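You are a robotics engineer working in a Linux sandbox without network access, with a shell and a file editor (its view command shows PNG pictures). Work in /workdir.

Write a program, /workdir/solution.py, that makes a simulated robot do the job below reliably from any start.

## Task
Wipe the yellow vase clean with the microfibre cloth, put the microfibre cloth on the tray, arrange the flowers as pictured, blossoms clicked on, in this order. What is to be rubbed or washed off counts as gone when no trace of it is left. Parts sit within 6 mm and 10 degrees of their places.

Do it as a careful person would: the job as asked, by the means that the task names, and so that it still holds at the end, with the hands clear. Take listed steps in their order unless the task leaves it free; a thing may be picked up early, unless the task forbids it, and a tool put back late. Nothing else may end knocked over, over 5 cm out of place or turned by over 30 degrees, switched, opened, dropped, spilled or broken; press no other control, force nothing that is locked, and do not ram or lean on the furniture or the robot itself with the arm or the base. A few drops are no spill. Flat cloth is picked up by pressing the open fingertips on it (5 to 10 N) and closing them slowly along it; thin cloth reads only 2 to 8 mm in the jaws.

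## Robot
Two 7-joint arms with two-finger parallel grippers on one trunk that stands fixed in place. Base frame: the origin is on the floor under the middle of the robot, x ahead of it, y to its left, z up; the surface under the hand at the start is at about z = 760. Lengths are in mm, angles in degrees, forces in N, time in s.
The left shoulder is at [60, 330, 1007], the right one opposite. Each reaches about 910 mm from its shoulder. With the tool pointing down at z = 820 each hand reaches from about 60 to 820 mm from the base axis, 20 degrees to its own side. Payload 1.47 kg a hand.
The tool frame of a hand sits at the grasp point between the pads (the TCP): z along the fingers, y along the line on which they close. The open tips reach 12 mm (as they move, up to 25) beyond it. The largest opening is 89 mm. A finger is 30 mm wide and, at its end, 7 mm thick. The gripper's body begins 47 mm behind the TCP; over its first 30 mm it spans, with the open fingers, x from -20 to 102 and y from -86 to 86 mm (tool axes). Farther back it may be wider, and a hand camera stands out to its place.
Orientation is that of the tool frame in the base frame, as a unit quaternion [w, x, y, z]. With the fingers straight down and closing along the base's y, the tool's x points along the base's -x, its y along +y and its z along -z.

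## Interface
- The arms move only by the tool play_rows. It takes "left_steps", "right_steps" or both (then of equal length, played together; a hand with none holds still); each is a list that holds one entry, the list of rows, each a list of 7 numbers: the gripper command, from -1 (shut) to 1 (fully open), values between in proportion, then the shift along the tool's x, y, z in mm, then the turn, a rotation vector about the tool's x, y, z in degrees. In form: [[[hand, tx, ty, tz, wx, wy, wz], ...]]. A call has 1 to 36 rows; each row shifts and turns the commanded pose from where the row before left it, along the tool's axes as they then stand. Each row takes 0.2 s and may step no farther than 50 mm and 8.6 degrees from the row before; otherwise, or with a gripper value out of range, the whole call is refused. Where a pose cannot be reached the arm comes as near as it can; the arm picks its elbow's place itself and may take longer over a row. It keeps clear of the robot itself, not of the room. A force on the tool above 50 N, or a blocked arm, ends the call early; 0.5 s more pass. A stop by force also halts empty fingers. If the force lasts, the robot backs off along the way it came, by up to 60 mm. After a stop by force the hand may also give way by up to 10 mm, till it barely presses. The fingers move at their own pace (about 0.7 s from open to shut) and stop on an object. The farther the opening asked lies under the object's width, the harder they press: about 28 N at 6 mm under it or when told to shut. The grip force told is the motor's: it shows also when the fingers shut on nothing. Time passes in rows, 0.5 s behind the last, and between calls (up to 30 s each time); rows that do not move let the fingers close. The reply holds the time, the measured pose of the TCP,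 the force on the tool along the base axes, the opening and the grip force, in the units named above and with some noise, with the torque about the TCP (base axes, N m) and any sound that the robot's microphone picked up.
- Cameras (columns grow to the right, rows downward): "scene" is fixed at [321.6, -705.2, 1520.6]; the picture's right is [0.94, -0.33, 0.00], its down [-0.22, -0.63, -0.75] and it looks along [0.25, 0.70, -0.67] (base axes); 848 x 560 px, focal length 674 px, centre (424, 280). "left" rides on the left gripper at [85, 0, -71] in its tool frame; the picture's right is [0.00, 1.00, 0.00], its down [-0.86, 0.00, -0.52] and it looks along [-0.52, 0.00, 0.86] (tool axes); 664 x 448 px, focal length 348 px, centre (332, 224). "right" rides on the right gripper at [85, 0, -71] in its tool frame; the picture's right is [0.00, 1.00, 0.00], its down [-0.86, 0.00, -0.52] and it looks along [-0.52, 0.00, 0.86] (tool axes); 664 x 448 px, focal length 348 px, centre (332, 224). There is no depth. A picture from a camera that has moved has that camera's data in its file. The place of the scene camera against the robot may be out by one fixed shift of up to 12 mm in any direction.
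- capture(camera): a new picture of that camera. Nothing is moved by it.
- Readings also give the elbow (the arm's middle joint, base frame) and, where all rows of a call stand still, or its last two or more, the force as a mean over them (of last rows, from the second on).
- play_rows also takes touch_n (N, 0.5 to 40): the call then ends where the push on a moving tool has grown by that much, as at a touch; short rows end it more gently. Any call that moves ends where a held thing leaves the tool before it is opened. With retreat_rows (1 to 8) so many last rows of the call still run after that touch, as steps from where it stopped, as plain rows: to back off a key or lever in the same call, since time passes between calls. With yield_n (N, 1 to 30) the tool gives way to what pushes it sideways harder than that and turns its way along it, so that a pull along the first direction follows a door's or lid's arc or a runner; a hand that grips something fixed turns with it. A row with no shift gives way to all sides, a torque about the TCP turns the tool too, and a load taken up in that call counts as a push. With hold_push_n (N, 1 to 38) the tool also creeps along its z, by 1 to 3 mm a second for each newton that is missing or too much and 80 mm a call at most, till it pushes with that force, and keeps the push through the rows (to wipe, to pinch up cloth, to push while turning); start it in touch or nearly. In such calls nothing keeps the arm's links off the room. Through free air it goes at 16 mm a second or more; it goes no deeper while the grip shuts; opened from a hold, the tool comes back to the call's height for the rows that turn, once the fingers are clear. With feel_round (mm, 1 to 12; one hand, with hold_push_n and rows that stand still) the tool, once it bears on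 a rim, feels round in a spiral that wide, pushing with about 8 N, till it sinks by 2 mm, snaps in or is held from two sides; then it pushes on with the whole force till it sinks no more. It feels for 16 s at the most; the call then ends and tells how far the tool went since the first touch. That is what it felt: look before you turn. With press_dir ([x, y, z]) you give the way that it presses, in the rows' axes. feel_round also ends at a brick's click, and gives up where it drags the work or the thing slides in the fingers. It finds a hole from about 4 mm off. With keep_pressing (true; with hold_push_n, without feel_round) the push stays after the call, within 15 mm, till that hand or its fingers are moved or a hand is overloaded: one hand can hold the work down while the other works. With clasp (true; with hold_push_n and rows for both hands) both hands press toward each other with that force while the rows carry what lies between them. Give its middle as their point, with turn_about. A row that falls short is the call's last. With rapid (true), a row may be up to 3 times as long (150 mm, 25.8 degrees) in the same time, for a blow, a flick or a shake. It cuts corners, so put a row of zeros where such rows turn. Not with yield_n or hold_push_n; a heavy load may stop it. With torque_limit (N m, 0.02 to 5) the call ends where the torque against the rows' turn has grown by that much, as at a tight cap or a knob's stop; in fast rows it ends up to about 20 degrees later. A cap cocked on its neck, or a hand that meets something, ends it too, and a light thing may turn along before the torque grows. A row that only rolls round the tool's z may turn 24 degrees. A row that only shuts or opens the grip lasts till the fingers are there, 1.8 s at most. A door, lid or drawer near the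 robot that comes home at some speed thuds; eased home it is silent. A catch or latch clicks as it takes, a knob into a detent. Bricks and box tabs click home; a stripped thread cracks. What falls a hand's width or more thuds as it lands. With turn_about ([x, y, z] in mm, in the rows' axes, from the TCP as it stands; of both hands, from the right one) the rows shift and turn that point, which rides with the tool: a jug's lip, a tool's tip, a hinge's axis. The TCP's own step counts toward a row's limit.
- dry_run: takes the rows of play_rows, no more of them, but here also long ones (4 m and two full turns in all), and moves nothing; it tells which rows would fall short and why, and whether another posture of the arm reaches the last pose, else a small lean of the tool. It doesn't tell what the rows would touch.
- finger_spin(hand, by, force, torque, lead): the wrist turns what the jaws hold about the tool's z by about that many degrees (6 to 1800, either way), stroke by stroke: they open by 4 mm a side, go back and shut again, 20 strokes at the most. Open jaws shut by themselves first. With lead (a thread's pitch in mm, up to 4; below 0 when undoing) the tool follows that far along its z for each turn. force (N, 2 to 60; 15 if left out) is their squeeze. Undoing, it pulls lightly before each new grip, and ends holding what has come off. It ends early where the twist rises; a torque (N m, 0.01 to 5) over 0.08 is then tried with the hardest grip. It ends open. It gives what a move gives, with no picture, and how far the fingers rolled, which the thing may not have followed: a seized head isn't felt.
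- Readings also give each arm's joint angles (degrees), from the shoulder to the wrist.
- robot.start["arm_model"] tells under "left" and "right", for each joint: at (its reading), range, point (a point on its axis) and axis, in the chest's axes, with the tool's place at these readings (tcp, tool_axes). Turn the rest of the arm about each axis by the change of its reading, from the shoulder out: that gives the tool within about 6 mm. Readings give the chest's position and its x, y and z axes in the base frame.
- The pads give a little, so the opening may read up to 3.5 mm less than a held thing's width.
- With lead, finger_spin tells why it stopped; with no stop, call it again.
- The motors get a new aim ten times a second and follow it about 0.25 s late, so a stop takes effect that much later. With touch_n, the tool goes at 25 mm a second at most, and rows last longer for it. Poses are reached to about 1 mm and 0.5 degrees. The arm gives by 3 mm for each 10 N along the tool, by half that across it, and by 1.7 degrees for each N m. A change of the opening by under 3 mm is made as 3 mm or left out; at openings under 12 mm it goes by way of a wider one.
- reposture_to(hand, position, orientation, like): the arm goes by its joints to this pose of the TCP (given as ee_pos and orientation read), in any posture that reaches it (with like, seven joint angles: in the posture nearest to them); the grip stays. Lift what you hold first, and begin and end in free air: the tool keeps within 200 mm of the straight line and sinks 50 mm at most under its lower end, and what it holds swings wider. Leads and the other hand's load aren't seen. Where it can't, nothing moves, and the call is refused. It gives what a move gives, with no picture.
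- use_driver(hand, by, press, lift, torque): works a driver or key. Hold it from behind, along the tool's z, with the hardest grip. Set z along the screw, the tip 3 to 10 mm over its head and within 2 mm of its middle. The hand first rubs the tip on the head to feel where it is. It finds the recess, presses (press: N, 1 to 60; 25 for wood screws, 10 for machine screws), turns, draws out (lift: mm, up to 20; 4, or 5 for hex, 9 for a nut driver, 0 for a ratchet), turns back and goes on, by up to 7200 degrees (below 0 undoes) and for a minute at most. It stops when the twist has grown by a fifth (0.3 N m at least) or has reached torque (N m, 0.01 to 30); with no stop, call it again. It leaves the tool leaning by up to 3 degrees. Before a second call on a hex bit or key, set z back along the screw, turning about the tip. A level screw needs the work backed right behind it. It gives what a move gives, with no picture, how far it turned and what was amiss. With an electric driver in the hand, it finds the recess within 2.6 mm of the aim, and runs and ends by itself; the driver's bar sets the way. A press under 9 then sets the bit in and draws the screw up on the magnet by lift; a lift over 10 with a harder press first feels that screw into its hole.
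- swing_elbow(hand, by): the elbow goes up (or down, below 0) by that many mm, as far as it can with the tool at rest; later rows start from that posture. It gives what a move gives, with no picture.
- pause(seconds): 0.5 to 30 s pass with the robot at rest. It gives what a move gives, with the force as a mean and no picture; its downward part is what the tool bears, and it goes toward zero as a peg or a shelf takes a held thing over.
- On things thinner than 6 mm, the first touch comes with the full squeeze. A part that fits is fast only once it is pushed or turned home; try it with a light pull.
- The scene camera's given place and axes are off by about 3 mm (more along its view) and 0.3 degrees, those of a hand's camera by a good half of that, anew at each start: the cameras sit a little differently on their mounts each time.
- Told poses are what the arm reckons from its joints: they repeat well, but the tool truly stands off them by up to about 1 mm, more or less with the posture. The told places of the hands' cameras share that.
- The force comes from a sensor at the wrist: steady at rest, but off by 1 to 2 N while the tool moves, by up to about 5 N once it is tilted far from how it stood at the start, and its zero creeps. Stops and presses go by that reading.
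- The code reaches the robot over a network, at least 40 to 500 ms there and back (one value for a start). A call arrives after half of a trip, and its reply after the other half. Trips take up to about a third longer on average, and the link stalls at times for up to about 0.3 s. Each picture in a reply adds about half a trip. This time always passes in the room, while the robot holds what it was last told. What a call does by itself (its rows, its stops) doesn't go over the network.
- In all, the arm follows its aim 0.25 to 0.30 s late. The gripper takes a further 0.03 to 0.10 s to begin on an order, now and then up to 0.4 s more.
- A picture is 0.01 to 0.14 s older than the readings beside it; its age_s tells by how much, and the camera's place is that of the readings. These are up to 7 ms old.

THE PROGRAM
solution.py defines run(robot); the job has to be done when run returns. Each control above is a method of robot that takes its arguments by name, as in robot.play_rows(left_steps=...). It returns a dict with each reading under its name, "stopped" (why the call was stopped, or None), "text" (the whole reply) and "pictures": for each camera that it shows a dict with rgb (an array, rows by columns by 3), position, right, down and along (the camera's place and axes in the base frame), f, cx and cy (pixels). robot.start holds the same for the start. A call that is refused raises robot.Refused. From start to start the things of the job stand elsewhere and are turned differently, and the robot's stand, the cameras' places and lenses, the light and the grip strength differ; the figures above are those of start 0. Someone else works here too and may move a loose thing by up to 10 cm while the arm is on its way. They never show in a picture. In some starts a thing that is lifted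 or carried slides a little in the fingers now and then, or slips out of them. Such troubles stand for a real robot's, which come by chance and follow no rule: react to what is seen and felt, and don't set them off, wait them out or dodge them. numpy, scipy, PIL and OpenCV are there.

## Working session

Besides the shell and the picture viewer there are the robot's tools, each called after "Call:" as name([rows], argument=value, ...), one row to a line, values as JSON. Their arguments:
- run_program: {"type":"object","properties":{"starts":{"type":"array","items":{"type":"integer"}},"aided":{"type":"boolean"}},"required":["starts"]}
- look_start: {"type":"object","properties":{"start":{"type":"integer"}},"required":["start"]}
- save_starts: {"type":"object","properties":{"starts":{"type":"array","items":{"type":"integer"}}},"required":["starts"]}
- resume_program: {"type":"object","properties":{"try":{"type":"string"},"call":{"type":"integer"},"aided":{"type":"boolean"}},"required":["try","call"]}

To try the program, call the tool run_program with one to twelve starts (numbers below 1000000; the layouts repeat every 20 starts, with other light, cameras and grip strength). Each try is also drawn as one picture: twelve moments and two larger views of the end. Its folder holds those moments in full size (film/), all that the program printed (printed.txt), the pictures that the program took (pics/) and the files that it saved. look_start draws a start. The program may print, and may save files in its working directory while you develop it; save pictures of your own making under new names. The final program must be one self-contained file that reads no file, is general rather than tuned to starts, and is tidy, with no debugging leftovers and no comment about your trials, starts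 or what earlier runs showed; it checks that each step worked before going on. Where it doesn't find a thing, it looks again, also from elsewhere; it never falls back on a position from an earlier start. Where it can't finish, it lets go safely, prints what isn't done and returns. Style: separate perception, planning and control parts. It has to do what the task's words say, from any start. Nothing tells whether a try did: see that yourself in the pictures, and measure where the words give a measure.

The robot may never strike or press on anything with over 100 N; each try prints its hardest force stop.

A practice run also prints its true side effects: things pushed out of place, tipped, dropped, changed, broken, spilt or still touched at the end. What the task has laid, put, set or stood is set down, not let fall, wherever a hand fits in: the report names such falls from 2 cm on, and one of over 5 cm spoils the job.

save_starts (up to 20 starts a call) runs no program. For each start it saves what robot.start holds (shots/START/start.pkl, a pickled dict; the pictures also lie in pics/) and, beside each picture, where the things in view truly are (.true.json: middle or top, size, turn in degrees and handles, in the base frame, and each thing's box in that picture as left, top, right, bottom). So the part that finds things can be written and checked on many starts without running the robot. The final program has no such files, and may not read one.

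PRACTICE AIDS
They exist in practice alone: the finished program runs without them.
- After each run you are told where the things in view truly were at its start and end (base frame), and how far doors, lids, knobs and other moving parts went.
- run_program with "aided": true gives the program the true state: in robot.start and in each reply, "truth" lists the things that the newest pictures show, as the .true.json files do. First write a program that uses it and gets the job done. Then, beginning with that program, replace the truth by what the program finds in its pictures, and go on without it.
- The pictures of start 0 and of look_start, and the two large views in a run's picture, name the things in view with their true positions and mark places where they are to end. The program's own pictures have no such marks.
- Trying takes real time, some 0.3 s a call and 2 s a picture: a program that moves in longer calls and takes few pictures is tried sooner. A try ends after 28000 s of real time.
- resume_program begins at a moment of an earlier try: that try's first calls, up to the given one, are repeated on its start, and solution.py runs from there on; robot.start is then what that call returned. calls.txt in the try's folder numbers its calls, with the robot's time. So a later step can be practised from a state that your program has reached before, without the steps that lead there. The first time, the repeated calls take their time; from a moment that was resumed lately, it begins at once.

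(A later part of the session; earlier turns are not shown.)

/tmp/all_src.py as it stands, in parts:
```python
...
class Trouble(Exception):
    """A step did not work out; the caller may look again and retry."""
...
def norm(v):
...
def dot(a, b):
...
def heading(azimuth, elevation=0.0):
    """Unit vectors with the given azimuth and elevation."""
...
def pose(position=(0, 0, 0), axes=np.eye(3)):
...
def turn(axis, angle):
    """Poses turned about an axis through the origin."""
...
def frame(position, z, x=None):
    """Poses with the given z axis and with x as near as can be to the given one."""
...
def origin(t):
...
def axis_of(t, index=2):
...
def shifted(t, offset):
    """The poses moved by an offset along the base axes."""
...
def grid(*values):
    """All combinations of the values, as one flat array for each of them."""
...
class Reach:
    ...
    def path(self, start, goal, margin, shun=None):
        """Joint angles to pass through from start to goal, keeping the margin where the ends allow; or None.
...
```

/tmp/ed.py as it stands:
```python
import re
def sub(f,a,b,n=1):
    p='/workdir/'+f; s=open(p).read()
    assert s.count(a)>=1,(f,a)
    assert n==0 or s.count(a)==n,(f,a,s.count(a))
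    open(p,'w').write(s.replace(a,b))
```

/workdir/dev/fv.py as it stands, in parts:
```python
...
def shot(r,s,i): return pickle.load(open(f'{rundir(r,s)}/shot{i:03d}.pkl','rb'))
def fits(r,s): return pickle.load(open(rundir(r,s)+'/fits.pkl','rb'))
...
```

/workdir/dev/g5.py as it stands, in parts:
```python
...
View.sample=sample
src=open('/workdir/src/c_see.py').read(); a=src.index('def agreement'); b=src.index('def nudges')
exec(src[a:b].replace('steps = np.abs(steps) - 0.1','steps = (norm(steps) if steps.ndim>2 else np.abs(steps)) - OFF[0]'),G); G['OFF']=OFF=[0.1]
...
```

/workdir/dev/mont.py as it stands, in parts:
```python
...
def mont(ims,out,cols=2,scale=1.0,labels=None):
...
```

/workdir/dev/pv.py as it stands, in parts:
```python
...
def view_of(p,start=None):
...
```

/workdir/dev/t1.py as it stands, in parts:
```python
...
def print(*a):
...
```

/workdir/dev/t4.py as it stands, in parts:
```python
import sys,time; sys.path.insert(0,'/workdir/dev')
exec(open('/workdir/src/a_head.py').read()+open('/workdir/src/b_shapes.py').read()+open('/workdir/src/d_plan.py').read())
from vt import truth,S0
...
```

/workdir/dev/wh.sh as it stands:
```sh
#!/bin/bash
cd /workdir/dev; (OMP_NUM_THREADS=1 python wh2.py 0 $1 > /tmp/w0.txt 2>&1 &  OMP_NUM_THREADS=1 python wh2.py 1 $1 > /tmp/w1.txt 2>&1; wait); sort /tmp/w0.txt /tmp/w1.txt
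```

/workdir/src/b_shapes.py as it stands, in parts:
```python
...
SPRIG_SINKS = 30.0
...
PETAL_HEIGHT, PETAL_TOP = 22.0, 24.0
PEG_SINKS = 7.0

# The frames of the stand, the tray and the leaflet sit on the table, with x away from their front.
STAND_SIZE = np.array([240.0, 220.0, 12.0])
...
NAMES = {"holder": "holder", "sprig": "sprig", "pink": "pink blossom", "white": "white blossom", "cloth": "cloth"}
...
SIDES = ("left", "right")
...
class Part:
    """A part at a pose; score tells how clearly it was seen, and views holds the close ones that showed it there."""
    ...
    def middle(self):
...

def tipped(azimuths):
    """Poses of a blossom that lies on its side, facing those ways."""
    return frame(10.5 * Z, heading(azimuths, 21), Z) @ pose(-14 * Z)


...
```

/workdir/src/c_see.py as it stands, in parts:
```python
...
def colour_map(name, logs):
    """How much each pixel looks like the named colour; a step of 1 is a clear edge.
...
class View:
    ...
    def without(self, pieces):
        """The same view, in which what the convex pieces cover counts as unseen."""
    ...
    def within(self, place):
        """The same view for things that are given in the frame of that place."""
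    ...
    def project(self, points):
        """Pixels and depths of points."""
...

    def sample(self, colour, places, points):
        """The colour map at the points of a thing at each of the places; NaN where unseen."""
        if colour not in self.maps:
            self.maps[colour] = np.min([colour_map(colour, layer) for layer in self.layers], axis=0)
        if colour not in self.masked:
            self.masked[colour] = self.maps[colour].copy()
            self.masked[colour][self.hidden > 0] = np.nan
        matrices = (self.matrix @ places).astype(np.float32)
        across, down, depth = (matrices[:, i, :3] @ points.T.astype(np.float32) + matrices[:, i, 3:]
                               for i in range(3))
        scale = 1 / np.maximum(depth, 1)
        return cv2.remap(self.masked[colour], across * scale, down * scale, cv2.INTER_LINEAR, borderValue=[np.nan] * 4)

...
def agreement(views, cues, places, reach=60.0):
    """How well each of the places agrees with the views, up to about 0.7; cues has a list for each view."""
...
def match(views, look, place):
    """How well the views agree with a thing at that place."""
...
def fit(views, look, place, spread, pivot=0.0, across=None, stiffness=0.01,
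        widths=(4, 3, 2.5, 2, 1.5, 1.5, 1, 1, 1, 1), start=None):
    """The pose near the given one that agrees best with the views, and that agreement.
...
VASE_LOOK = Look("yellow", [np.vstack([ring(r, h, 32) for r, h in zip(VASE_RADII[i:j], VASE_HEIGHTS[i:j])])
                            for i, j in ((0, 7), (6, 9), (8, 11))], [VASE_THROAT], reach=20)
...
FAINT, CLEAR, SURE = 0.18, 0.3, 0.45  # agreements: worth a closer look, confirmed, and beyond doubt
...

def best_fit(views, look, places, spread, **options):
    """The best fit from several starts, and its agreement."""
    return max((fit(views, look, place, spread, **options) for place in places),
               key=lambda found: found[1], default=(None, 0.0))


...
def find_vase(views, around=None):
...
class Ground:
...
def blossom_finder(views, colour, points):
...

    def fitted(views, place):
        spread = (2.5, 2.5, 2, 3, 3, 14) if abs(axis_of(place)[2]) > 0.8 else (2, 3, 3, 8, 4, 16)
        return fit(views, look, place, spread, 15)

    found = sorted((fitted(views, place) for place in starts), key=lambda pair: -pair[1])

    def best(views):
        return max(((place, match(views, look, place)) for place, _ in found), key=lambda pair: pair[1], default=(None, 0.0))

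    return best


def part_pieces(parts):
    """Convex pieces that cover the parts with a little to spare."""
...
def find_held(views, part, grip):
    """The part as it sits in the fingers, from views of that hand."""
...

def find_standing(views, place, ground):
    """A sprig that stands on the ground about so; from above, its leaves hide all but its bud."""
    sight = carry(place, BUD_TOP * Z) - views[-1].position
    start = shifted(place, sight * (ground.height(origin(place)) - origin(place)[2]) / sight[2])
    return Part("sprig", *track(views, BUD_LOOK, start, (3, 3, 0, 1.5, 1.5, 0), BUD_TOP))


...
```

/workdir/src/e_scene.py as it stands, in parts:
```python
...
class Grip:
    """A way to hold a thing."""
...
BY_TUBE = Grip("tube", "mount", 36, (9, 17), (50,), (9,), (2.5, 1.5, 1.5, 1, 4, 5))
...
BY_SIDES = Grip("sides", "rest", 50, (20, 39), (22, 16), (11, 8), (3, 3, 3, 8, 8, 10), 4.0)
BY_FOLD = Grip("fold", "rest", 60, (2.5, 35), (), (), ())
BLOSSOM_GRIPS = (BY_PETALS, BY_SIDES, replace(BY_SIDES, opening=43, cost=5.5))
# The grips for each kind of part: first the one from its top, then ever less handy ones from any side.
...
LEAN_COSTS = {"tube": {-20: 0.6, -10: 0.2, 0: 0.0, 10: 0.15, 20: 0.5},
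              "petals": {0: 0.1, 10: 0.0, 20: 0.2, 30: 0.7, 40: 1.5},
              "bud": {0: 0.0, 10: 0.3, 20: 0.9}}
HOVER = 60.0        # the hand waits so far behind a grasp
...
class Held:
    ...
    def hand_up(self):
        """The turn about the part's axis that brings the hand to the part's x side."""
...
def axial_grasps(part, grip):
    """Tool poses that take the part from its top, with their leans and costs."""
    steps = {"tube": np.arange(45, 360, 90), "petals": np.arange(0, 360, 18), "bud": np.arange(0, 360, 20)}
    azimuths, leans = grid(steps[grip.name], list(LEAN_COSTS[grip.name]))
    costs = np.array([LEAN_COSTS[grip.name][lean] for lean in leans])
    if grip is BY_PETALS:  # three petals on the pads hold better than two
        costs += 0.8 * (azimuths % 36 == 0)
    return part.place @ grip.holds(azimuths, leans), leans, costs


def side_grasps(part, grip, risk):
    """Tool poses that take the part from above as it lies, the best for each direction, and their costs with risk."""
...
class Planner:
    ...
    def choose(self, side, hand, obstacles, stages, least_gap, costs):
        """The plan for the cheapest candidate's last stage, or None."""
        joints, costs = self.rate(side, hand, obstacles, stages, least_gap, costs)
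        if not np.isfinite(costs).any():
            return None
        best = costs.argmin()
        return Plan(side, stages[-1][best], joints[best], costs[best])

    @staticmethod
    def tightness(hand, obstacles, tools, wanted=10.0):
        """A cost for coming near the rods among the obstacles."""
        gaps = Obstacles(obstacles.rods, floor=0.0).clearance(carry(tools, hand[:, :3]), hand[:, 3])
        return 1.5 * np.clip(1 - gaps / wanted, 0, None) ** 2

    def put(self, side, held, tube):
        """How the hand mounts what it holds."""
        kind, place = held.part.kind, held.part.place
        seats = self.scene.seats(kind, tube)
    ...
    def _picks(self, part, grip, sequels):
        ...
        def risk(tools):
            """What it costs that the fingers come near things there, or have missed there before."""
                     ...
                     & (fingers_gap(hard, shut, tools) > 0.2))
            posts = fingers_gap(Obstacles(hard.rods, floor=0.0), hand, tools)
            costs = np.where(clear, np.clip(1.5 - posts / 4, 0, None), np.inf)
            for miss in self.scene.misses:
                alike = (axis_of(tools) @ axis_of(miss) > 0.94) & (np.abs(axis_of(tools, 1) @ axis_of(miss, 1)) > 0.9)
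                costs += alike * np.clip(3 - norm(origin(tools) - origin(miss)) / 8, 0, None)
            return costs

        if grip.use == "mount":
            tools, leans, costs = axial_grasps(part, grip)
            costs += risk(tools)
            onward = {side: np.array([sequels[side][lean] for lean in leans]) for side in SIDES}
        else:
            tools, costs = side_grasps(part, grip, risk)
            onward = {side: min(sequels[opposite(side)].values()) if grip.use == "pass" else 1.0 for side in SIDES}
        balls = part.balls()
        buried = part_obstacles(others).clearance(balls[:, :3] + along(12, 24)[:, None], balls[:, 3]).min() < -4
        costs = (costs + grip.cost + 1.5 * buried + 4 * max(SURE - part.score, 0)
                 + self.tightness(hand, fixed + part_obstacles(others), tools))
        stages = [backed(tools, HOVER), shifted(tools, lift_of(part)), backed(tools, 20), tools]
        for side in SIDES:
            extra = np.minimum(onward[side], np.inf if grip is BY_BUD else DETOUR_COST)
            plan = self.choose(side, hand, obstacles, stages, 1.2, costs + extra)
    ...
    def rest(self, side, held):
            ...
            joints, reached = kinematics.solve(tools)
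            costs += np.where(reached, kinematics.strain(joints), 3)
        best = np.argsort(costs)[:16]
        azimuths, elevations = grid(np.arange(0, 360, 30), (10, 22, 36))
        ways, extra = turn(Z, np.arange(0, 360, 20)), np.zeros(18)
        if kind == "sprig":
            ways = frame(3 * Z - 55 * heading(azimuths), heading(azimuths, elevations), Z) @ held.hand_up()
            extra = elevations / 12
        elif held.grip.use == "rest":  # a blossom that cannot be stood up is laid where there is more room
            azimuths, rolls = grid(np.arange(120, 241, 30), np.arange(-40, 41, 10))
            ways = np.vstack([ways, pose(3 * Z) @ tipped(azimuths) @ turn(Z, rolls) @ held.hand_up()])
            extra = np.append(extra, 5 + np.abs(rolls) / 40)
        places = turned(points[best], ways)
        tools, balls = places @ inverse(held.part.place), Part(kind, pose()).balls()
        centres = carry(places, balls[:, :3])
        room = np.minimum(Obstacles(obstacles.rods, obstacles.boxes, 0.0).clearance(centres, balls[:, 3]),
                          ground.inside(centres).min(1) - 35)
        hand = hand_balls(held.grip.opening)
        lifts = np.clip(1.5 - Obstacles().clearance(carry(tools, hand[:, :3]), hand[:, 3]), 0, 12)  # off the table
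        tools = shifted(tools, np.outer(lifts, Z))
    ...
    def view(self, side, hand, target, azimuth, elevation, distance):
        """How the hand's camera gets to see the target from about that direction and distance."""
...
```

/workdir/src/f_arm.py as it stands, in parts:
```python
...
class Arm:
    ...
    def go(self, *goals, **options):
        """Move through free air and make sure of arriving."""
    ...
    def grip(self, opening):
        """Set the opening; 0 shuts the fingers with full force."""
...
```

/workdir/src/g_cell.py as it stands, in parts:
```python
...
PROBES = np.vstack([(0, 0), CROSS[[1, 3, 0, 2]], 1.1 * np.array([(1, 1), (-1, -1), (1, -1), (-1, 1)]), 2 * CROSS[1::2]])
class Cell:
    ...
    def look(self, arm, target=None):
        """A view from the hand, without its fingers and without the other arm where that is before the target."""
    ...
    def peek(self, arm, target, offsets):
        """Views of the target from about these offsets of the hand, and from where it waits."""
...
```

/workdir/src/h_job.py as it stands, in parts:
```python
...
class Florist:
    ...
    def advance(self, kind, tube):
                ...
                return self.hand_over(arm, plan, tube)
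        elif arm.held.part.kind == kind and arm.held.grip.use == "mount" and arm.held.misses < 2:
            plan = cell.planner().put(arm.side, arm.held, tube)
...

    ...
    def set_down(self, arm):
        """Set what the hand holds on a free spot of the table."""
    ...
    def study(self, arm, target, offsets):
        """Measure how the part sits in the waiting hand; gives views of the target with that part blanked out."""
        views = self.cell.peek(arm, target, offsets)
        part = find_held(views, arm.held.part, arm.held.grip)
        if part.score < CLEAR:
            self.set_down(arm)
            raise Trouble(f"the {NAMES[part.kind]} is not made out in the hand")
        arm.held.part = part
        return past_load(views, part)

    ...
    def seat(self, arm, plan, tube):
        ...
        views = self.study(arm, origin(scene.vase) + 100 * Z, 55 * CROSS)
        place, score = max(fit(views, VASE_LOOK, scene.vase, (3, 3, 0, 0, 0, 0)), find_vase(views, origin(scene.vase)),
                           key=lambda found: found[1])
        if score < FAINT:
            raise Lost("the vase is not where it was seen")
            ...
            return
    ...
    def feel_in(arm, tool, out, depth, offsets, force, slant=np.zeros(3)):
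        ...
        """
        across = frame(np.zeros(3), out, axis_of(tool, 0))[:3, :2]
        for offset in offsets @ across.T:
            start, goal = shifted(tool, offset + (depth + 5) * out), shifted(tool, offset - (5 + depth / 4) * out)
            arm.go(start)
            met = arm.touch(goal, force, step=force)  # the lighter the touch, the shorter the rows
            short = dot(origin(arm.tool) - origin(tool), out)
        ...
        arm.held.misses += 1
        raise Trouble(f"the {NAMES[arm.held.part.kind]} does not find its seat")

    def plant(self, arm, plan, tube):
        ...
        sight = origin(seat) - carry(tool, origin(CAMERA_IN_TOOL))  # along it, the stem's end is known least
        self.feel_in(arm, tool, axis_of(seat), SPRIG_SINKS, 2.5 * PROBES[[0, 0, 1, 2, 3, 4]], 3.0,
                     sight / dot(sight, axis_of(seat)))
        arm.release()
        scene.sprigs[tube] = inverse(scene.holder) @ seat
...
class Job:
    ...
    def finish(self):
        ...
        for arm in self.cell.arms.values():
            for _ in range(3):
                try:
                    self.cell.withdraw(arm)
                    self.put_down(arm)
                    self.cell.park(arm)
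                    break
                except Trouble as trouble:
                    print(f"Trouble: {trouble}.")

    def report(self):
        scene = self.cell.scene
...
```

```bash
cd /workdir; cat dev/wh2.py; python - <<'E'
exec(open('/tmp/ed.py').read())
sub('src/c_see.py','''    def fitted(views, place):
        spread = (2.5, 2.5, 2, 3, 3, 14) if abs(axis_of(place)[2]) > 0.8 else (2, 3, 3, 8, 4, 16)
        return fit(views, look, place, spread, 15)

    found = sorted((fitted(views, place) for place in starts), key=lambda pair: -pair[1])

    def best(views):
        return max(((place, match(views, look, place)) for place, _ in found), key=lambda pair: pair[1], default=(None, 0.0))

    return best
''','''    spreads = {True: (2.5, 2.5, 2, 3, 3, 14), False: (2, 3, 3, 8, 4, 16)}  # on end, or on its side
    places = [fit(views, look, place, spreads[abs(axis_of(place)[2]) > 0.8], 15)[0] for place in starts]
    return lambda views: strongest((place, match(views, look, place)) for place in places)
''')
sub('src/c_see.py','''def best_fit(views, look, places, spread, **options):
    """The best fit from several starts, and its agreement."""
    return max((fit(views, look, place, spread, **options) for place in places),
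               key=lambda found: found[1], default=(None, 0.0))
''','''def strongest(fits):
    """The one of the poses with their agreements that agrees best."""
    return max(fits, key=lambda found: found[1], default=(None, 0.0))


def best_fit(views, look, places, spread, **options):
    """The best fit from several starts, and its agreement."""
    return strongest(fit(views, look, place, spread, **options) for place in places)
''')
sub('src/h_job.py','''        place, score = max(fit(views, VASE_LOOK, scene.vase, (3, 3, 0, 0, 0, 0)), find_vase(views, origin(scene.vase)),
                           key=lambda found: found[1])
''','''        place, score = strongest([fit(views, VASE_LOOK, scene.vase, (3, 3, 0, 0, 0, 0)),
                                  find_vase(views, origin(scene.vase))])
''')
E
time dev/wh.sh pink
```

```text
from wh import *
cases=[(r,d.split('start')[-1],k) for r in ('021','022','019') for d in sorted(glob.glob(f'/workdir/runs/{r}_start*')) for k in range(len(surveys(r,d.split('start')[-1])))]
part=int(sys.argv[1]); kind=sys.argv[2] if len(sys.argv)>2 else 'white'
if os.environ.get('ONLY'): cases=[c for c in cases if c[1] in os.environ['ONLY'].split(',')]
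for r,s,k in cases[part::2]:
    ids=surveys(r,s)[k]
    try: V,sc,T=scene_of(r,s,ids)
    except Exception as e: print(r,s,k,'skip',repr(e)[:50]); continue
    C=[np.array(t['centre']) for t in T if kind+' b' in t['name'] and t['centre'][2]<850]; tl=[t.get('tilt') for t in T if kind+' b' in t['name'] and t['centre'][2]<850]
    if not C: continue
    t0=time.process_time()
    F=find_parts(blanked(V,sc.covers(kind)),kind,sc.spots_for(kind,4),len(C)+1)
    print(r,s,k,'tilt',tl,' '.join('%s%.2f/%.0f'%('*' if min(norm(p.middle()-c) for c in C)<7 else ('~' if min(norm(p.middle()-c) for c in C)<25 else ''),p.score,angle_between(axis_of(p.place),Z)) for p in F),'%.0fs'%(time.process_time()-t0),flush=True)
019 108 0 tilt [0, 0, 0, 0] *0.48/1 *0.46/1 *0.42/3 *0.36/1 5s
019 108 1 tilt [0, 0, 0, 0] *0.48/0 *0.45/1 *0.43/1 *0.38/1 5s
019 108 2 tilt [0, 0, 0, 0] *0.46/1 *0.46/2 *0.44/1 *0.35/1 5s
019 108 3 tilt [0] *0.25/1 3s
019 116 0 tilt [0, 0, 0, 0] *0.45/1 *0.44/1 *0.44/1 *0.42/1 5s
019 118 0 tilt [0, 0, 0, 0] *0.54/0 *0.50/1 *0.48/1 *0.44/2 6s
019 141 0 tilt [68, 0, 0, 0] *0.51/2 *0.51/1 *0.50/1 *0.37/67 5s
019 142 0 tilt [69, 0, 0, 0] *0.64/1 *0.63/0 *0.59/1 *0.41/69 4s
019 143 0 tilt [68, 0, 0, 68] *0.50/2 *0.47/1 *0.38/70 *0.35/66 4s
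019 149 0 tilt [0, 0, 0, 0] *0.45/0 *0.38/0 *0.38/0 *0.38/1 5s
019 150 0 tilt [0, 68, 0, 0] *0.47/0 *0.46/1 *0.46/1 *0.35/68 5s
019 150 1 tilt [0, 68, 0, 0] *0.48/0 *0.48/1 *0.43/0 *0.31/70 5s
019 150 2 tilt [68] *0.33/70 3s
019 152 0 tilt [0, 0, 0, 68] *0.58/0 *0.54/0 *0.45/0 *0.27/68 4s
021 134 0 tilt [0, 0, 0, 0] *0.55/1 *0.51/2 *0.49/1 *0.47/1 5s
021 136 0 tilt [0, 0, 0, 0] *0.54/1 *0.53/1 *0.48/1 *0.46/0 5s
021 136 1 tilt [0, 0, 0, 0] *0.54/2 *0.50/2 *0.50/1 *0.49/1 5s
021 138 0 tilt [0, 0, 0, 0] *0.48/1 *0.47/0 *0.42/1 *0.40/1 5s
021 138 1 tilt [0, 0, 0, 0] *0.51/1 *0.48/0 *0.44/2 *0.38/2 6s
021 138 2 tilt [0] *0.41/0 3s
021 161 0 tilt [68, 0, 0, 0] *0.59/1 *0.43/2 *0.40/1 *0.39/68 5s
021 161 1 tilt [68, 0, 0, 0] *0.59/1 *0.51/1 *0.38/1 *0.36/68 4s
021 161 2 tilt [68, 0] *0.42/0 *0.40/68 4s
021 162 0 tilt [69, 0, 0, 0] *0.61/0 *0.60/0 *0.56/0 *0.36/69 4s
021 162 1 tilt [69] *0.48/68 3s
021 163 0 tilt [68, 0, 0, 68] *0.55/1 *0.54/1 *0.39/71 *0.33/66 4s
021 169 0 tilt [0, 0, 0, 0] *0.61/1 *0.60/1 *0.53/1 *0.53/1 5s
021 169 1 tilt [0, 0, 0, 0] *0.63/0 *0.62/0 *0.61/1 *0.56/2 6s
021 169 2 tilt [0, 0, 0, 0] *0.60/1 *0.57/0 *0.54/0 *0.52/1 5s
021 172 0 tilt [0, 0, 0, 68] *0.59/1 *0.56/0 *0.51/1 *0.31/67 4s
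021 172 1 tilt [68] *0.38/67 2s
022 1001 0 tilt [68, 0, 0, 0] *0.42/1 *0.40/1 *0.40/1 *0.35/68 5s
022 1001 1 tilt [68, 0, 0, 0] *0.44/1 *0.44/0 *0.38/1 *0.30/67 5s
022 1001 2 tilt [68, 0, 0, 0] *0.42/68 *0.40/1 *0.36/0 *0.30/1 5s
022 1001 3 tilt [68] *0.25/70 2s
022 1003 0 tilt [68, 0, 0, 68] *0.57/2 *0.55/1 *0.37/69 *0.34/67 4s
022 1003 1 tilt [68, 0, 0, 68] *0.56/0 *0.54/2 *0.40/69 *0.37/66 4s
022 1003 2 tilt [68, 0, 0, 68] *0.58/1 *0.52/1 *0.40/69 *0.39/67 5s
022 1004 0 tilt [0, 0, 0, 0] *0.56/0 *0.56/1 *0.53/0 *0.50/1 5s
022 1006 0 tilt [0, 0, 0, 0] *0.43/1 *0.42/1 *0.40/1 *0.38/0 5s
022 1006 1 tilt [0, 0, 0, 0] *0.43/1 *0.38/1 *0.35/1 *0.29/1 4s
022 1006 2 tilt [0, 0, 0, 0] *0.37/3 *0.35/2 *0.35/0 *0.35/1 5s
022 1007 0 tilt [0, 0, 0, 0] *0.58/1 *0.58/1 *0.56/1 *0.54/0 5s
022 1007 1 tilt [0, 0, 0, 0] *0.63/0 *0.59/1 *0.58/1 *0.58/0 4s
022 1007 2 tilt [0, 0, 0, 0] *0.59/1 *0.58/0 *0.58/0 *0.58/1 5s
022 1007 3 tilt [0, 0, 0, 0] *0.56/1 *0.56/1 *0.54/0 *0.53/1 4s
022 1009 0 tilt [0, 0, 0, 0] *0.55/1 *0.47/1 *0.44/1 *0.43/0 5s
022 1009 1 tilt [0, 0, 0, 0] *0.53/2 *0.53/1 *0.49/1 *0.47/1 5s
022 1009 2 tilt [0, 0, 0, 0] *0.46/1 *0.43/1 *0.43/2 *0.38/0 5s
022 1009 3 tilt [0, 0, 0, 0] *0.56/3 *0.55/1 *0.53/0 *0.50/1 4s
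022 1009 4 tilt [0, 0, 0, 0] *0.56/1 *0.52/1 *0.50/1 *0.48/0 5s
022 1011 0 tilt [0, 0, 0, 0] *0.55/2 *0.48/1 *0.47/0 *0.45/1 4s
022 1014 0 tilt [0, 0, 0, 0] *0.51/1 *0.45/2 *0.44/1 *0.43/1 6s
022 1014 1 tilt [0] *0.44/1 3s
real	2m11.345s
user	4m10.671s
sys	0m0.494s
```

```bash
cd /workdir; python - <<'E'
exec(open('/tmp/ed.py').read())
sub('src/c_see.py','''def find_standing(''','''def slide_between(before, after, part):
    """How much better the held part matches its look in an earlier view of its hand if it is shifted, and how far."""
    first, last = (view.within(view.tool) for view in (before, after))
    own = (first.without(part_pieces([part])).hidden > first.hidden).astype(np.uint8)
    if part.kind == "sprig":
        own &= first.map("green") > 0.5
    own[:SLIDE], own[-SLIDE:], own[:, :SLIDE], own[:, -SLIDE:] = 0, 0, 0, 0
    x, y, width, height = cv2.boundingRect(own)
    window = np.s_[y:y + height, x:x + width]
    scores = cv2.matchTemplate(last.map("light")[y - SLIDE:y + height + SLIDE, x - SLIDE:x + width + SLIDE],
                               first.map("light")[window], cv2.TM_CCOEFF_NORMED, mask=own[window])
    shift = np.subtract(np.unravel_index(scores.argmax(), scores.shape), SLIDE)
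    return scores[SLIDE, SLIDE], scores.max(), norm(shift) * first.project(part.middle())[1] / first.focal


SLIDE = 40


def find_standing(''')
sub('src/c_see.py','''        if colour not in self.maps:
            self.maps[colour] = np.min([colour_map(colour, layer) for layer in self.layers], axis=0)
        if colour not in self.masked:
            self.masked[colour] = self.maps[colour].copy()
''','''        if colour not in self.masked:
            self.masked[colour] = self.map(colour).copy()
''')
sub('src/c_see.py','''    def sample(self, colour, places, points):''','''    def map(self, colour):
        if colour not in self.maps:
            self.maps[colour] = np.min([colour_map(colour, layer) for layer in self.layers], axis=0)
        return self.maps[colour]

    def sample(self, colour, places, points):''')
E
cat > dev/sl.py <<'E'
from fv import *
import os
for r in sys.argv[1].split(','):
  for d in sorted(glob.glob(f'/workdir/runs/{r}_start*')):
    s=d.split('start')[-1]
    if not os.path.exists(d+'/fits.pkl'): continue
    out=[]
    for i,f in enumerate(fits(r,s)):
        if f['who']!='find_held': continue
        ids=sorted([a for a,_ in f['shots']]+list(f.get('extra',[])))
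        if len(ids)<2: continue
        kind='sprig' if f['look']=='STEM_LOOK' else f['look'][1:]
        a,b=view_of(shot(r,s,ids[0])),view_of(shot(r,s,ids[-1]))
        z,m,sh=slide_between(a,b,Part(kind,f['after']))
        out.append('%s%d:%.2f'%(kind[0],i,z)+('/%.2f/%.1f'%(m,sh) if sh>0.9 else ''))
    print(r,s,' '.join(out),flush=True)
E
cd dev; python sl.py 021,022
```

```text
021 134 h1:0.90 s6:0.96 s12:0.56 s16:0.99 s22:0.96 s28:0.70 s31:0.65 w36:0.99 p40:0.73 p44:0.96 p48:0.51 p50:0.99
021 136 h1:0.85 s6:0.98 s15:0.75 s21:0.97 s28:0.84 s36:0.97 w40:0.97 p44:0.94 p48:0.91 p52:0.94 p56:0.92
021 138 h1:0.90 s7:0.97 s13:0.91 s19:0.99 s27:0.94 s35:0.61 w39:0.63 p43:0.67 p47:0.94 p51:0.97 p59:0.90
021 161 h2:0.88 s9:0.99 s15:0.98 s21:0.99 s27:0.69 s32:0.96 w36:0.99 p40:0.53 p44:0.75 p50:0.78
021 162 h1:0.83 s7:0.98 s13:0.98 s19:0.99 s26:0.87 s32:0.90 w38:0.95 p43:0.73 p47:0.89 p51:0.36 p59:0.91
021 163 h1:0.88 s7:0.99
021 169 h1:0.80 s7:0.94 s13:0.90 s20:0.98 s26:0.96 s32:0.86 w42:0.43/0.57/8.8 w45:0.49/0.56/3.3 w48:0.49/0.56/3.7 p52:0.72 p56:0.72/0.80/1.1 p60:0.82 p64:0.85
021 172 h1:0.89 s7:0.99 s13:0.49 s19:0.99 s29:0.94 s35:0.99 w39:0.78 p43:0.88 p47:0.99 p52:0.87 p60:0.73
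022 1001 h4:0.90 s10:0.98 s23:0.73 s31:0.97 s35:0.79 s41:0.98 w45:0.92 p49:0.73 p53:0.98 p57:0.78 p69:0.92
022 1003 h4:0.86 s8:0.98 s14:0.43/0.67/6.6 s16:0.78 s22:0.99 s42:0.99
022 1004 h4:0.97 s8:0.94 s14:0.96 s20:0.98 s26:0.98 s32:0.98 w40:0.97 p44:0.87 p48:0.97 p52:0.89 p56:0.59/0.71/4.3
022 1006 h4:0.90 s8:0.94 s14:0.81 s20:0.99 s26:0.99 s32:0.95 w39:0.92 p45:1.00 p49:0.99 p53:0.98 p59:0.67
022 1007 h5:0.85 s13:0.43/0.79/2.8 s19:0.99 s25:0.98 s31:0.98 s38:0.35/0.74/5.2 s40:0.86
022 1009 h4:0.86 s10:0.98 s16:0.79 s22:0.95 s28:0.99 s36:0.99
022 1011 h4:0.88 s10:0.98 s16:0.69 s22:0.91 s29:0.59 s35:0.91 w39:0.99 p43:0.98 p47:0.74/0.99/2.1 p51:0.74/0.85/1.4 p57:0.95
022 1014 h4:0.87 s9:0.96 s15:0.95 s22:0.98 s28:0.98 s36:0.98 w40:0.95 p44:0.98 p48:0.95 p52:0.44/0.50/1.1 p60:0.97
```

```bash
cd /workdir; python - <<'E'
exec(open('/tmp/ed.py').read())
s=open('/workdir/src/c_see.py').read()
a=s.index('def slide_between'); b=s.index('def find_standing')
s=s[:a]+'''def has_slid(before, after, part, limit=40):
    """Whether the held part shows at another place than in an earlier view of its hand, up to limit pixels off."""
    before = before.within(before.tool)
    own = before.without(part_pieces([part])).hidden > before.hidden
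    if part.kind == "sprig":
        own &= before.map("green") > 0.5
    inner = np.s_[limit:-limit, limit:-limit]
    if own[inner].sum() < 50:
        return False
    scores = np.nan_to_num(cv2.matchTemplate(after.map("light"), before.map("light")[inner], cv2.TM_CCOEFF_NORMED,
                                             mask=own[inner].astype(np.uint8)), posinf=0.0)
    pixels = norm(np.subtract(np.unravel_index(scores.argmax(), scores.shape), limit))
    return scores.max() > scores[limit, limit] + 0.2 and pixels * before.project(part.middle())[1] > 1.5 * before.focal


'''+s[b:]
open('/workdir/src/c_see.py','w').write(s)
sub('dev/sl.py',"""z,m,sh=slide_between(a,b,Part(kind,f['after']))
        out.append('%s%d:%.2f'%(kind[0],i,z)+('/%.2f/%.1f'%(m,sh) if sh>0.9 else ''))""","""out.append('%s%d'%(kind[0],i)+'!!'*int(has_slid(a,b,Part(kind,f['after']))))""")
sub('src/h_job.py','''        views = self.cell.peek(arm, target, offsets)
        part = find_held(views, arm.held.part, arm.held.grip)
        if part.score < CLEAR:
            self.set_down(arm)
            raise Trouble(f"the {NAMES[part.kind]} is not made out in the hand")
        arm.held.part = part
''','''        for _ in range(3):
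            views = self.cell.peek(arm, target, offsets)
            part = find_held(views, arm.held.part, arm.held.grip)
            if not has_slid(views[0], views[-1], part):
                break
        if part.score < CLEAR:
            self.set_down(arm)
            raise Trouble(f"the {NAMES[part.kind]} is not made out in the hand")
        arm.held.part = replace(part, views=views[-1:])
''')
sub('src/h_job.py','''    @staticmethod
    def feel_in(arm, tool, out, depth, offsets, force, slant=np.zeros(3)):''','''    def feel_in(self, arm, tool, out, depth, offsets, force, slant=np.zeros(3)):''')
sub('src/h_job.py','''        across = frame(np.zeros(3), out, axis_of(tool, 0))[:3, :2]
        for offset in offsets @ across.T:
            start, goal = shifted(tool, offset + (depth + 5) * out), shifted(tool, offset - (5 + depth / 4) * out)
            arm.go(start)
''','''        across, part = frame(np.zeros(3), out, axis_of(tool, 0))[:3, :2], arm.held.part
        for offset in offsets @ across.T:
            start, goal = shifted(tool, offset + (depth + 5) * out), shifted(tool, offset - (5 + depth / 4) * out)
            arm.go(start)
            if has_slid(part.views[-1], self.cell.look(arm), part):
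                break
''')
sub('src/h_job.py','''        raise Trouble(f"the {NAMES[arm.held.part.kind]} does not find its seat")''','''        raise Trouble(f"the {NAMES[part.kind]} does not find its seat")''')
sub('src/h_job.py','''        self.feel_in(arm, tool, axis_of(seat), SPRIG_SINKS, 2.5 * PROBES[[0, 0, 1, 2, 3, 4]], 3.0,
                     sight / dot(sight, axis_of(seat)))
''','''        probes = PROBES[[0, 0, 1, 2, 3, 4] if arm.held.misses else [0, 0]]
        self.feel_in(arm, tool, axis_of(seat), SPRIG_SINKS, 2.5 * probes, 3.0, sight / dot(sight, axis_of(seat)))
''')
sub('src/h_job.py','arm.held.misses < 2','arm.held.misses < 3')
# blossom on its face
sub('src/b_shapes.py','''def tipped(azimuths):
    """Poses of a blossom that lies on its side, facing those ways."""
    return frame(10.5 * Z, heading(azimuths, 21), Z) @ pose(-14 * Z)
''','''def tipped(azimuths, elevations=LYING):
    """Poses of a blossom on its side, facing those ways; with a lower elevation it leans on its petals alone."""
    heights = 10.5 + (LYING - np.asarray(elevations)) / 4
    return frame(np.multiply.outer(heights, Z), heading(azimuths, elevations), Z) @ pose(-14 * Z)
''')
sub('src/b_shapes.py','''PEG_SINKS = 7.0
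''','''PEG_SINKS = 7.0
LYING = 21.0  # the elevation of its axis when it lies on its side
''')
sub('src/e_scene.py','''BY_FOLD = Grip(''','''BY_FOOT = Grip("foot", "rest", 30, (8, 16), (-4,), (9,), (3, 2, 3, 4, 8, 10), 7.0)
BY_FOLD = Grip(''')
sub('src/e_scene.py','replace(BY_SIDES, opening=43, cost=5.5))','replace(BY_SIDES, opening=43, cost=5.5), BY_FOOT)')
sub('src/e_scene.py','''              "bud": {0: 0.0, 10: 0.3, 20: 0.9}}''','''              "bud": {0: 0.0, 10: 0.3, 20: 0.9},
              "foot": {120: 0.3, 130: 0.0, 140: 0.6, 215: 1.0}}''')
sub('src/e_scene.py','''    """Tool poses that take the part from its top, with their leans and costs."""
    steps = {"tube": np.arange(45, 360, 90), "petals": np.arange(0, 360, 18), "bud": np.arange(0, 360, 20)}
    azimuths, leans = grid(steps[grip.name], list(LEAN_COSTS[grip.name]))
''','''    """Tool poses that take the part from one of its ends, with their leans and costs."""
    azimuths, leans = grid(np.arange(45, 360, 90) if grip is BY_TUBE else np.arange(0, 360, 18),
                           list(LEAN_COSTS[grip.name]))
''')
sub('src/e_scene.py','''        if grip.use == "mount":
            tools, leans, costs = axial_grasps(part, grip)
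            costs += risk(tools)
            onward = {side: np.array([sequels[side][lean] for lean in leans]) for side in SIDES}
        else:
            tools, costs = side_grasps(part, grip, risk)
            onward =''','''        if grip.name in LEAN_COSTS:
            tools, leans, costs = axial_grasps(part, grip)
            costs += risk(tools)
        else:
            tools, costs = side_grasps(part, grip, risk)
        if grip.use == "mount":
            onward = {side: np.array([sequels[side][lean] for lean in leans]) for side in SIDES}
        else:
            onward =''')
sub('src/e_scene.py','''        elif held.grip.use == "rest":  # a blossom that cannot be stood up is laid where there is more room
            azimuths, rolls = grid(np.arange(120, 241, 30), np.arange(-40, 41, 10))
            ways = np.vstack([ways, pose(3 * Z) @ tipped(azimuths) @ turn(Z, rolls) @ held.hand_up()])
            extra = np.append(extra, 5 + np.abs(rolls) / 40)
''','''        elif held.grip.use == "rest":  # a blossom that cannot be stood up is laid on its side
            azimuths, elevations, rolls = grid(np.arange(0, 360, 30), (LYING, 5, -10), np.arange(-40, 41, 20))
            ways = np.vstack([ways, pose(3 * Z) @ tipped(azimuths, elevations) @ turn(Z, rolls) @ held.hand_up()])
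            extra = np.append(extra, 5 + np.abs(rolls) / 40 + np.abs(azimuths - 180) / 90 + (LYING - elevations) / 20)
''')
E
cd dev; time python sl.py 022; sed -n 1,99p mock.py
```

```text
022 1001 h4 s10 s23 s31 s35 s41 w45 p49 p53 p57 p69
022 1003 h4 s8 s14!! s16 s22 s42
022 1004 h4 s8 s14 s20 s26 s32 w40 p44 p48 p52 p56
022 1006 h4 s8 s14 s20 s26 s32 w39 p45 p49 p53 p59
022 1007 h5 s13!! s19 s25 s31 s38!! s40
022 1009 h4 s10 s16 s22 s28 s36
022 1011 h4 s10 s16 s22 s29 s35 w39 p43 p47!! p51 p57
022 1014 h4 s9 s15 s22 s28 s36 w40 p44 p48 p52 p60
"""kinematic mock: python mock.py LAYOUT [v]"""
import sys,os,pickle,glob,time,traceback
import numpy as np
N=int(sys.argv[1]); VERB=len(sys.argv)>2
G={}
exec(compile(''.join(open(f).read() for f in sorted(glob.glob('/workdir/src/[a-h]_*.py'))),'/tmp/all_src.py','exec'),G); globals().update({k:v for k,v in G.items() if not k.startswith('__')})
open('/tmp/all_src.py','w').write(''.join(open(f).read() for f in sorted(glob.glob('/workdir/src/[a-h]_*.py'))))
np.set_printoptions(suppress=True,precision=1)
D=pickle.load(open(f'/workdir/v/scene{N}.pkl','rb'))
class W: pass
W.ground=Ground(**D['ground']); W.vase=D['vase'].copy(); W.cloth=D['cloth'].copy(); W.mark=D['mark']%360; W.dirty=True
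W.parts=[Part(k,p.copy()) for k,p in D['parts']]; W.mounted=[]; [W.ground.settle(p) for p in W.parts]; W.pics=0; W.calls=0
for k,n in (('sprig',5),('pink',4),('white',1)):
    while sum(p.kind==k for p in W.parts)>n: W.parts.remove([p for p in W.parts if p.kind==k][-1])
    if sum(p.kind==k for p in W.parts)<n:
        print('adding',k)
        W.parts.append(Part(k,frame((360,-267,770.5),heading(14,21),Z)@pose(-14*Z)) if k=='white' else Part(k,frame((330,-120,762.5),heading(-20,9))))
def say(*a): print('%6.1f'%R.t,*[np.round(x,1) if isinstance(x,(np.ndarray,float)) else x for x in a],flush=True)
class Mock:
    class Refused(Exception): pass
    def __init__(s,n):
        s.start=pickle.load(open(f'/workdir/shots/{n%20}/start.pkl','rb')); s.t=0
        s.K={a:Kinematics(s.start,a) for a in SIDES}; s.q={a:np.array(s.start[a+'_joint angles']) for a in s.K}; s.w={a:88.8 for a in s.K}
        s.aim={a:s.tool(a) for a in s.K}; s.held={a:None for a in s.K}; s.heard=''; s.worst={}
        for a in s.K:
            C=s.tool(a)@CAMERA_IN_TOOL; s.start['pictures'][a].update(position=origin(C),right=axis_of(C,0),down=axis_of(C,1),along=axis_of(C,2))
    def tool(s,a): return s.K[a].forward(s.q[a])[0][0]
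    def rep(s,stopped=None):
        o={'time_s':s.t,'stopped':stopped,'text':'','heard':s.heard}; s.heard=''; W.calls+=1
        for a in s.K:
            T=s.tool(a); x,y,z,w=Rotation.from_matrix(T[:3,:3]).as_quat()
            o.update({a+'_ee_pos':origin(T).round(1).tolist(),a+'_orientation':[w,x,y,z],a+'_joint angles':s.q[a].tolist(),a+'_wrist_force':[0,0,0],a+'_grip_width':s.w[a]})
        if stopped: s.aim={a:s.tool(a) for a in s.K}
        return o
    def follow(s,a):
        h=s.held[a]; T=s.tool(a)
        if h and h[0]=='vase':
            W.mark=h[2]+wrap(azimuth_of(axis_of(T,1))-h[1])
        elif h and h[0]!='cloth': h[0].place=T@h[1]
    def monitor(s,a,what):
        b=SIDES[1-SIDES.index(a)]; c,r=s.K[a].balls(s.q[a],hand_balls(s.w[a])); c2,r2=s.K[b].balls(s.q[b],hand_balls(s.w[b]))
        hs=[h[0] for h in s.held.values() if h]
        o=Obstacles([(c_,c_,r_) for c_,r_ in zip(c2[0],r2)]); o.floor=0
        obs={'arm':(o,8),'ground':(ground_obstacles(W.ground),0),'parts':(part_obstacles([p for p in W.parts+W.mounted if p not in hs]),-3.2)}
        if not(s.held[a] and s.held[a][0]=='vase'): obs['vase']=(vase_obstacles(W.vase),0)
        for k,(o,lim) in obs.items():
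            g=o.clearance(c,r)[0]
            if g<lim and g<s.worst.get((k,int(s.t/10)),99)-2: s.worst[(k,int(s.t/10))]=g; say('   GAP',what,a,k,float(g),origin(s.tool(a)),'ball',int((o.distance(c)-r).argmin()))
        if s.held[a] and isinstance(s.held[a][0],Part) and what=='swing':
            bl=s.held[a][0].balls(); g=(obs['ground'][0]+obs['parts'][0]+vase_obstacles(W.vase)).clearance(bl[:,:3],bl[:,3])
            if g<0: say('   LOADGAP',a,float(g))
    def contact(s,a):
        h=s.held[a]; T=s.tool(a); tip=carry(T,finger_reach(s.w[a])*Z)
        if h is None: return W.cloth is not None and norm((tip-W.cloth)[:2])<50 and tip[2]<780
        if h[0]=='cloth': return tip[2]<783 or (norm((tip-origin(W.vase))[:2])<vase_radius(tip[2]-760)+20 and tip[2]<900)
        if h[0]=='vase': return False
        p=h[0]; bl=p.balls()
        if p.kind=='holder' and norm((origin(p.place)-origin(W.vase))[:2])<6: return origin(p.place)[2]<882
        for m in W.mounted:
            if p.kind=='sprig' and m.kind=='holder':
                for mo in m.place@HOLDER_MOUTHS:
                    l=carry(inverse(mo),origin(p.place))
                    if norm(l[:2])<3 and l[2]<-29.5: return True
            if p.kind in('pink','white') and m.kind=='sprig':
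                l=carry(inverse(m.place),origin(p.place))
                if norm(l[:2])<2 and l[2]<BUD_TOP+0.5: return True
        return (bl[:,2]-bl[:,3]).min()<760.0
    def fingers(s,a,want):
        T=s.tool(a); h=s.held[a]
        if h:
            if want>s.w[a]+3:
                s.held[a]=None; s.w[a]=want
                if h[0]=='cloth': W.cloth=carry(T,24*Z)*(1,1,0)+760*Z; say('cloth laid',carry(inverse(W.ground.tray),W.cloth))
                elif h[0]=='vase': say('vase let go, mark',W.mark)
                elif any(g and g[0] is h[0] for g in s.held.values()): say('handed over',origin(T))
                elif origin(h[0].place)[2]>860: W.parts.remove(h[0]); W.mounted.append(h[0]); say('MOUNTED',h[0].kind,a,origin(h[0].place)-origin(W.vase),'lean',float(angle_between(axis_of(T),-axis_of(h[0].place))),'q',s.q[a].round())
                else:
                    p=h[0]; say('set down',p.kind,origin(p.place),'tilt',float(angle_between(axis_of(p.place),Z)))
                    if p.kind=='sprig': p.place=frame(origin(p.place)*(1,1,0)+762.3*Z,heading(azimuth_of(axis_of(p.place)),9.5))
            return
        if want<s.w[a]:
            if want<20 and norm(origin(T)-origin(W.vase)-143*Z)<8: s.held[a]=('vase',azimuth_of(axis_of(T,1)),W.mark); s.w[a]=71.2; say('vase held',a,'lean',float(angle_between(axis_of(T),-Z)),'q',s.q[a].round()); return
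            tip=carry(T,24*Z)
            if want<5 and W.cloth is not None and norm((tip-W.cloth)[:2])<50 and tip[2]<790: s.held[a]=('cloth',); W.cloth=None; s.w[a]=12; say('cloth held',a,'lean',float(angle_between(axis_of(T),-Z))); return
            if want<5:
                best=min(((norm(carry(p.place,hh*Z)-carry(T,17*Z)),i,w,n) for i,p in enumerate(W.parts) for hh,w,n in {'holder':[(50,13.2,'tube')],'sprig':[(107,11.2,'bud'),(26,4.5,'stem'),(18,4.5,'stem'),(10,4.5,'stem'),(33,4.5,'stem'),(116,11.2,'head'),(70,20,'leaves')]}.get(p.kind,[(22,32,'petals'),(17,32,'petals')])),default=(99,))
                if best[0]<12:
                    p=W.parts[best[1]]; s.held[a]=(p,inverse(T)@p.place); s.w[a]=best[2]
                    say('took',p.kind,best[3],a,origin(T),'tool tilt',float(angle_between(axis_of(T),-Z)),'to axis',float(angle_between(axis_of(T),-axis_of(p.place))),'q',s.q[a].round()); return
        s.w[a]=want
    def play_rows(s,left_steps=None,right_steps=None,touch_n=None,hold_push_n=None,**k):
        a='left' if left_steps else 'right'; rows=(left_steps or right_steps)[0]; s.t+=0.8; assert len(rows)<=36
        for i,r in enumerate(rows):
            assert -1<=r[0]<=1 and np.linalg.norm(r[1:4])<=50 and np.linalg.norm(r[4:])<=8.6,r
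            new=s.aim[a]@pose(r[1:4],Rotation.from_rotvec(r[4:],degrees=True).as_matrix()); s.t+=0.2
            for T in blend(s.aim[a],new,int(norm(r[1:4])*2)+1 if touch_n else 2)[1:]:
                q,ok=s.K[a].follow(s.q[a],T[None],8); s.q[a]=q[0]; s.follow(a)
                if not ok[0]: say('   SHORT',a,origin(T),s.q[a].round())
                if touch_n and s.contact(a): return s.rep('touch')
real	0m4.782s
user	0m4.589s
sys	0m0.229s
```

```bash
cd /workdir; sed -n 135,180p dev/mock.py; cat dev/mocks.sh; grep -E "PRINT|SEEK|SURVEY|survey|PICK|pick ->" runs/022_start1003/log.txt | tail -22 | cut -c1-170
```

```text
    return (T,0.65) if norm(origin(T)-origin(place))<15 else (place,0.05)
def find_parts_(views,kind,points,count):
    c=[Part(kind,p.place.copy(),0.55) for p in (W.parts if points[:,2].min()<800 else W.mounted) if p.kind==kind and norm((points-p.middle())[:,:2]).min()<10 and not any(h and h[0] is p for h in R.held.values())]
    c.sort(key=lambda p:norm((points.mean(0)-p.middle())[:2])); return c[:count]
def find_mark_(views,vase,least,within=None):
    seen=np.array([a for a in np.arange(0,360,1.5) if any(dot(unit(v.position-origin(vase)-80*Z-45*heading(a)),heading(a,20))>0.35 and v.frames(origin(vase)+80*Z+45*heading(a),0) for v in views)])
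    vis=len(seen) and np.abs(wrap(seen-W.mark)).min()<3
    return (Mark(W.mark,80,14,15) if W.dirty and vis else None),seen
G.update(fit=fit_,match=lambda *a:0.5,find_parts=find_parts_,find_vase=lambda v,a=None:(W.vase,0.5),find_cloth=lambda v:(W.cloth,1.0),find_mark=find_mark_)
Ground.find=classmethod(lambda c,v,k=None:W.ground); G["track"]=fit_
TIMES={}
for cls,names in ((Planner,'pick put rest show flank view cloth wipe rim'),(Reach,'path')):
    for n in names.split():
        def mk(f,n):
            def g(*a,**k):
                t=time.process_time()
                try: return f(*a,**k)
                finally: e=TIMES.setdefault(n,[0,0,0]); d=time.process_time()-t; e[0]+=1; e[1]+=d; e[2]=max(e[2],d)
            return g
        setattr(cls,n,mk(getattr(cls,n),n))
_path=Reach.path
def path_(s,a,b,m,sh=None):
    r=_path(s,a,b,m,sh)
    if r is not None: return r
    if m>10: say('   TIGHT PATH'); return None
    else:
        T=s.kinematics.forward(np.array([a,b]))[0]; c,r=s.kinematics.balls(np.array([a,b]),s.hand)
        say('NOPATH',a.round(),b.round(),origin(T).round().tolist(),axis_of(T).round(2).tolist(),s.gap(np.array([a,b])),(s.obstacles.distance(c)-r).argmin(1)); pickle.dump((vars(s.kinematics),s.hand,vars(s.obstacles),a,b),open(f'/tmp/nopath{N}.pkl','wb')); sys.exit()
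Reach.path=path_
class Halt(BaseException): pass
for n in('rest','show'):
    def mk(f,n):
        def g(s,*a):
            r=f(s,*a)
            if r is None:
                say('   NONE',n,a[0],a[1].grip.name)
                if os.environ.get('X'): W.last=(s,a); raise Halt
            return r
        return g
    setattr(Planner,n,mk(getattr(Planner,n),n))
t0=time.time()
try: G['run'](R)
except Halt: pass
except Exception: traceback.print_exc()
say('END layout',N,'mounted',len(W.mounted),'dirty',W.dirty,'calls',W.calls,'pics',W.pics,'cpu',time.time()-t0,{k:(v[0],round(v[1],1),round(v[2],1)) for k,v in TIMES.items()})
if os.environ.get('X'): exec(open(os.environ['X']).read())
#!/bin/bash
cd /workdir/dev; L=${@:-0 1 2 3 4 5 6 7 17 9 10 11 12 13 14 15 19}
echo $L | tr ' ' '\n' | OMP_NUM_THREADS=1 xargs -P 2 -I{} sh -c 'python mock.py {} > /tmp/mock{}.txt 2>&1'
for i in $L; do echo == $i; grep -v -E "took|MOUNTED|handed|held|laid|let go" /tmp/mock$i.txt | uniq -c | cut -c1-125 | head -12; done
 626.6  1874   pick -> r stem22 c2.7 [511, -100, 812] t15 a83
 699.2  2041 PICK sprig 4
 699.2  2042   pick -> l bud30 c4.4 [754, 94, 890] t28 a20
 713.6  2066   pick -> l stem22 c4.5 [791, 10, 812] t30 a102
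 713.6  2066 PICK sprig 4
 713.6  2067   pick -> r stem22 c4.4 [641, -109, 792] t0 a78
 736.9  2107   pick -> r stem22 c4.2 [641, -109, 791] t0 a79
 745.0  2120 PRINT Trouble: the sprig has slipped out of the right hand.
 745.0  2120 SURVEY
 774.1  2197   survey -> sp 0.61 sp 0.44 wh 0.60 wh 0.21 pi 0.61 pi 0.54 pi 0.40 pi 0.40
 774.1  2197 PICK sprig 4
 774.1  2197   pick -> l stem22 c2.9 [794, 27, 815] t30 a109
 807.9  2252   pick -> l stem22 c2.4 [789, 27, 818] t30 a111
 815.4  2287 PRINT Trouble: the left hand shut to 0.0 mm on the sprig's stem.
 816.9  2296 PICK sprig 4
 816.9  2297   pick -> l stem22 c2.9 [787, 33, 815] t45 a89
 827.4  2319   pick -> l stem22 c2.7 [789, 38, 809] t45 a87
 836.0  2370 PRINT Trouble: the left hand shut to 0.0 mm on the sprig's stem.
 837.5  2378 PICK sprig 4
 837.5  2379   pick -> l stem22 c3.9 [791, 39, 810] t30 a108
 848.4  2400   pick -> l stem22 c3.3 [780, 44, 815] t30 a121
 856.3  2425 PRINT Trouble: the left hand shut to 0.0 mm on the sprig's stem.
```

```bash
cd /workdir/dev; grep -E "relocate ->" ../runs/022_start1003/log.txt | tail -5 | cut -c1-150; python fv.py 022 1003 $(grep -E "relocate ->" ../runs/022_start1003/log.txt | tail -1 | sed 's/.*fit\([0-9]*\).*/\1/')l 200 1.8; cp ../v/m.png ../v/m1.png; python - <<'E'
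from fv import *
ims=[shot('022','1009',i)['rgb'] for i in (18,27)]
mont(ims,'/workdir/v/m.png',2,1.0)
for i in (18,27):
    p=shot('022','1009',i); print([t for t in p['truth'] if 'cloth' in t['name']])
    c=[t for t in p['truth'] if 'cloth' in t['name']][0]['centre']; v=view_of(p); u=v.project(np.array(c))[0].astype(int); print(u, p['rgb'][u[1]-3:u[1]+3,u[0]-3:u[0]+3].mean((0,1)))
E
```

```text
 713.6  2066   relocate -> fit46 sprig 0.30 [809.  35. 787.] err [192.4 143.6  12.4] tilt 109/79
 736.9  2106   relocate -> fit47 sprig 0.69 [ 615. -108.  773.] err [-1.5  1.1 -1.8] tilt 79/79
 807.9  2252   relocate -> fit50 sprig 0.47 [799.  57. 791.] err [178.9 159.3  16.5] tilt 113/79
 827.4  2319   relocate -> fit51 sprig 0.48 [802.  63. 787.] err [181.5 165.5  13. ] tilt 109/79
 848.4  2399   relocate -> fit52 sprig 0.55 [797.  67. 791.] err [177.3 168.5  16.9] tilt 113/79
[{'name': 'microfibre cloth', 'centre': [651.0, 169.0, 783.0], 'corners': [[708.0, 219.0, 777.0], [612.0, 236.0, 788.0], [600.0, 112.0, 768.0], [683.0, 102.0, 774.0]], 'top_z': 809.0, 'own_corners': [[658.0, 235.0, 768.0], [636.0, 220.0, 767.0], [615.0, 224.0, 768.0], [612.0, 236.0, 788.0]], 'lies_open': 0.21}]
[330 219] [36.11111111 80.08333333 58.22222222]
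[{'name': 'microfibre cloth', 'centre': [651.0, 169.0, 783.0], 'corners': [[708.0, 219.0, 777.0], [612.0, 236.0, 788.0], [600.0, 112.0, 768.0], [683.0, 102.0, 774.0]], 'top_z': 809.0, 'own_corners': [[658.0, 235.0, 768.0], [636.0, 220.0, 767.0], [615.0, 224.0, 768.0], [612.0, 236.0, 788.0]], 'lies_open': 0.21}]
[333 220] [34.52777778 76.61111111 55.63888889]
```

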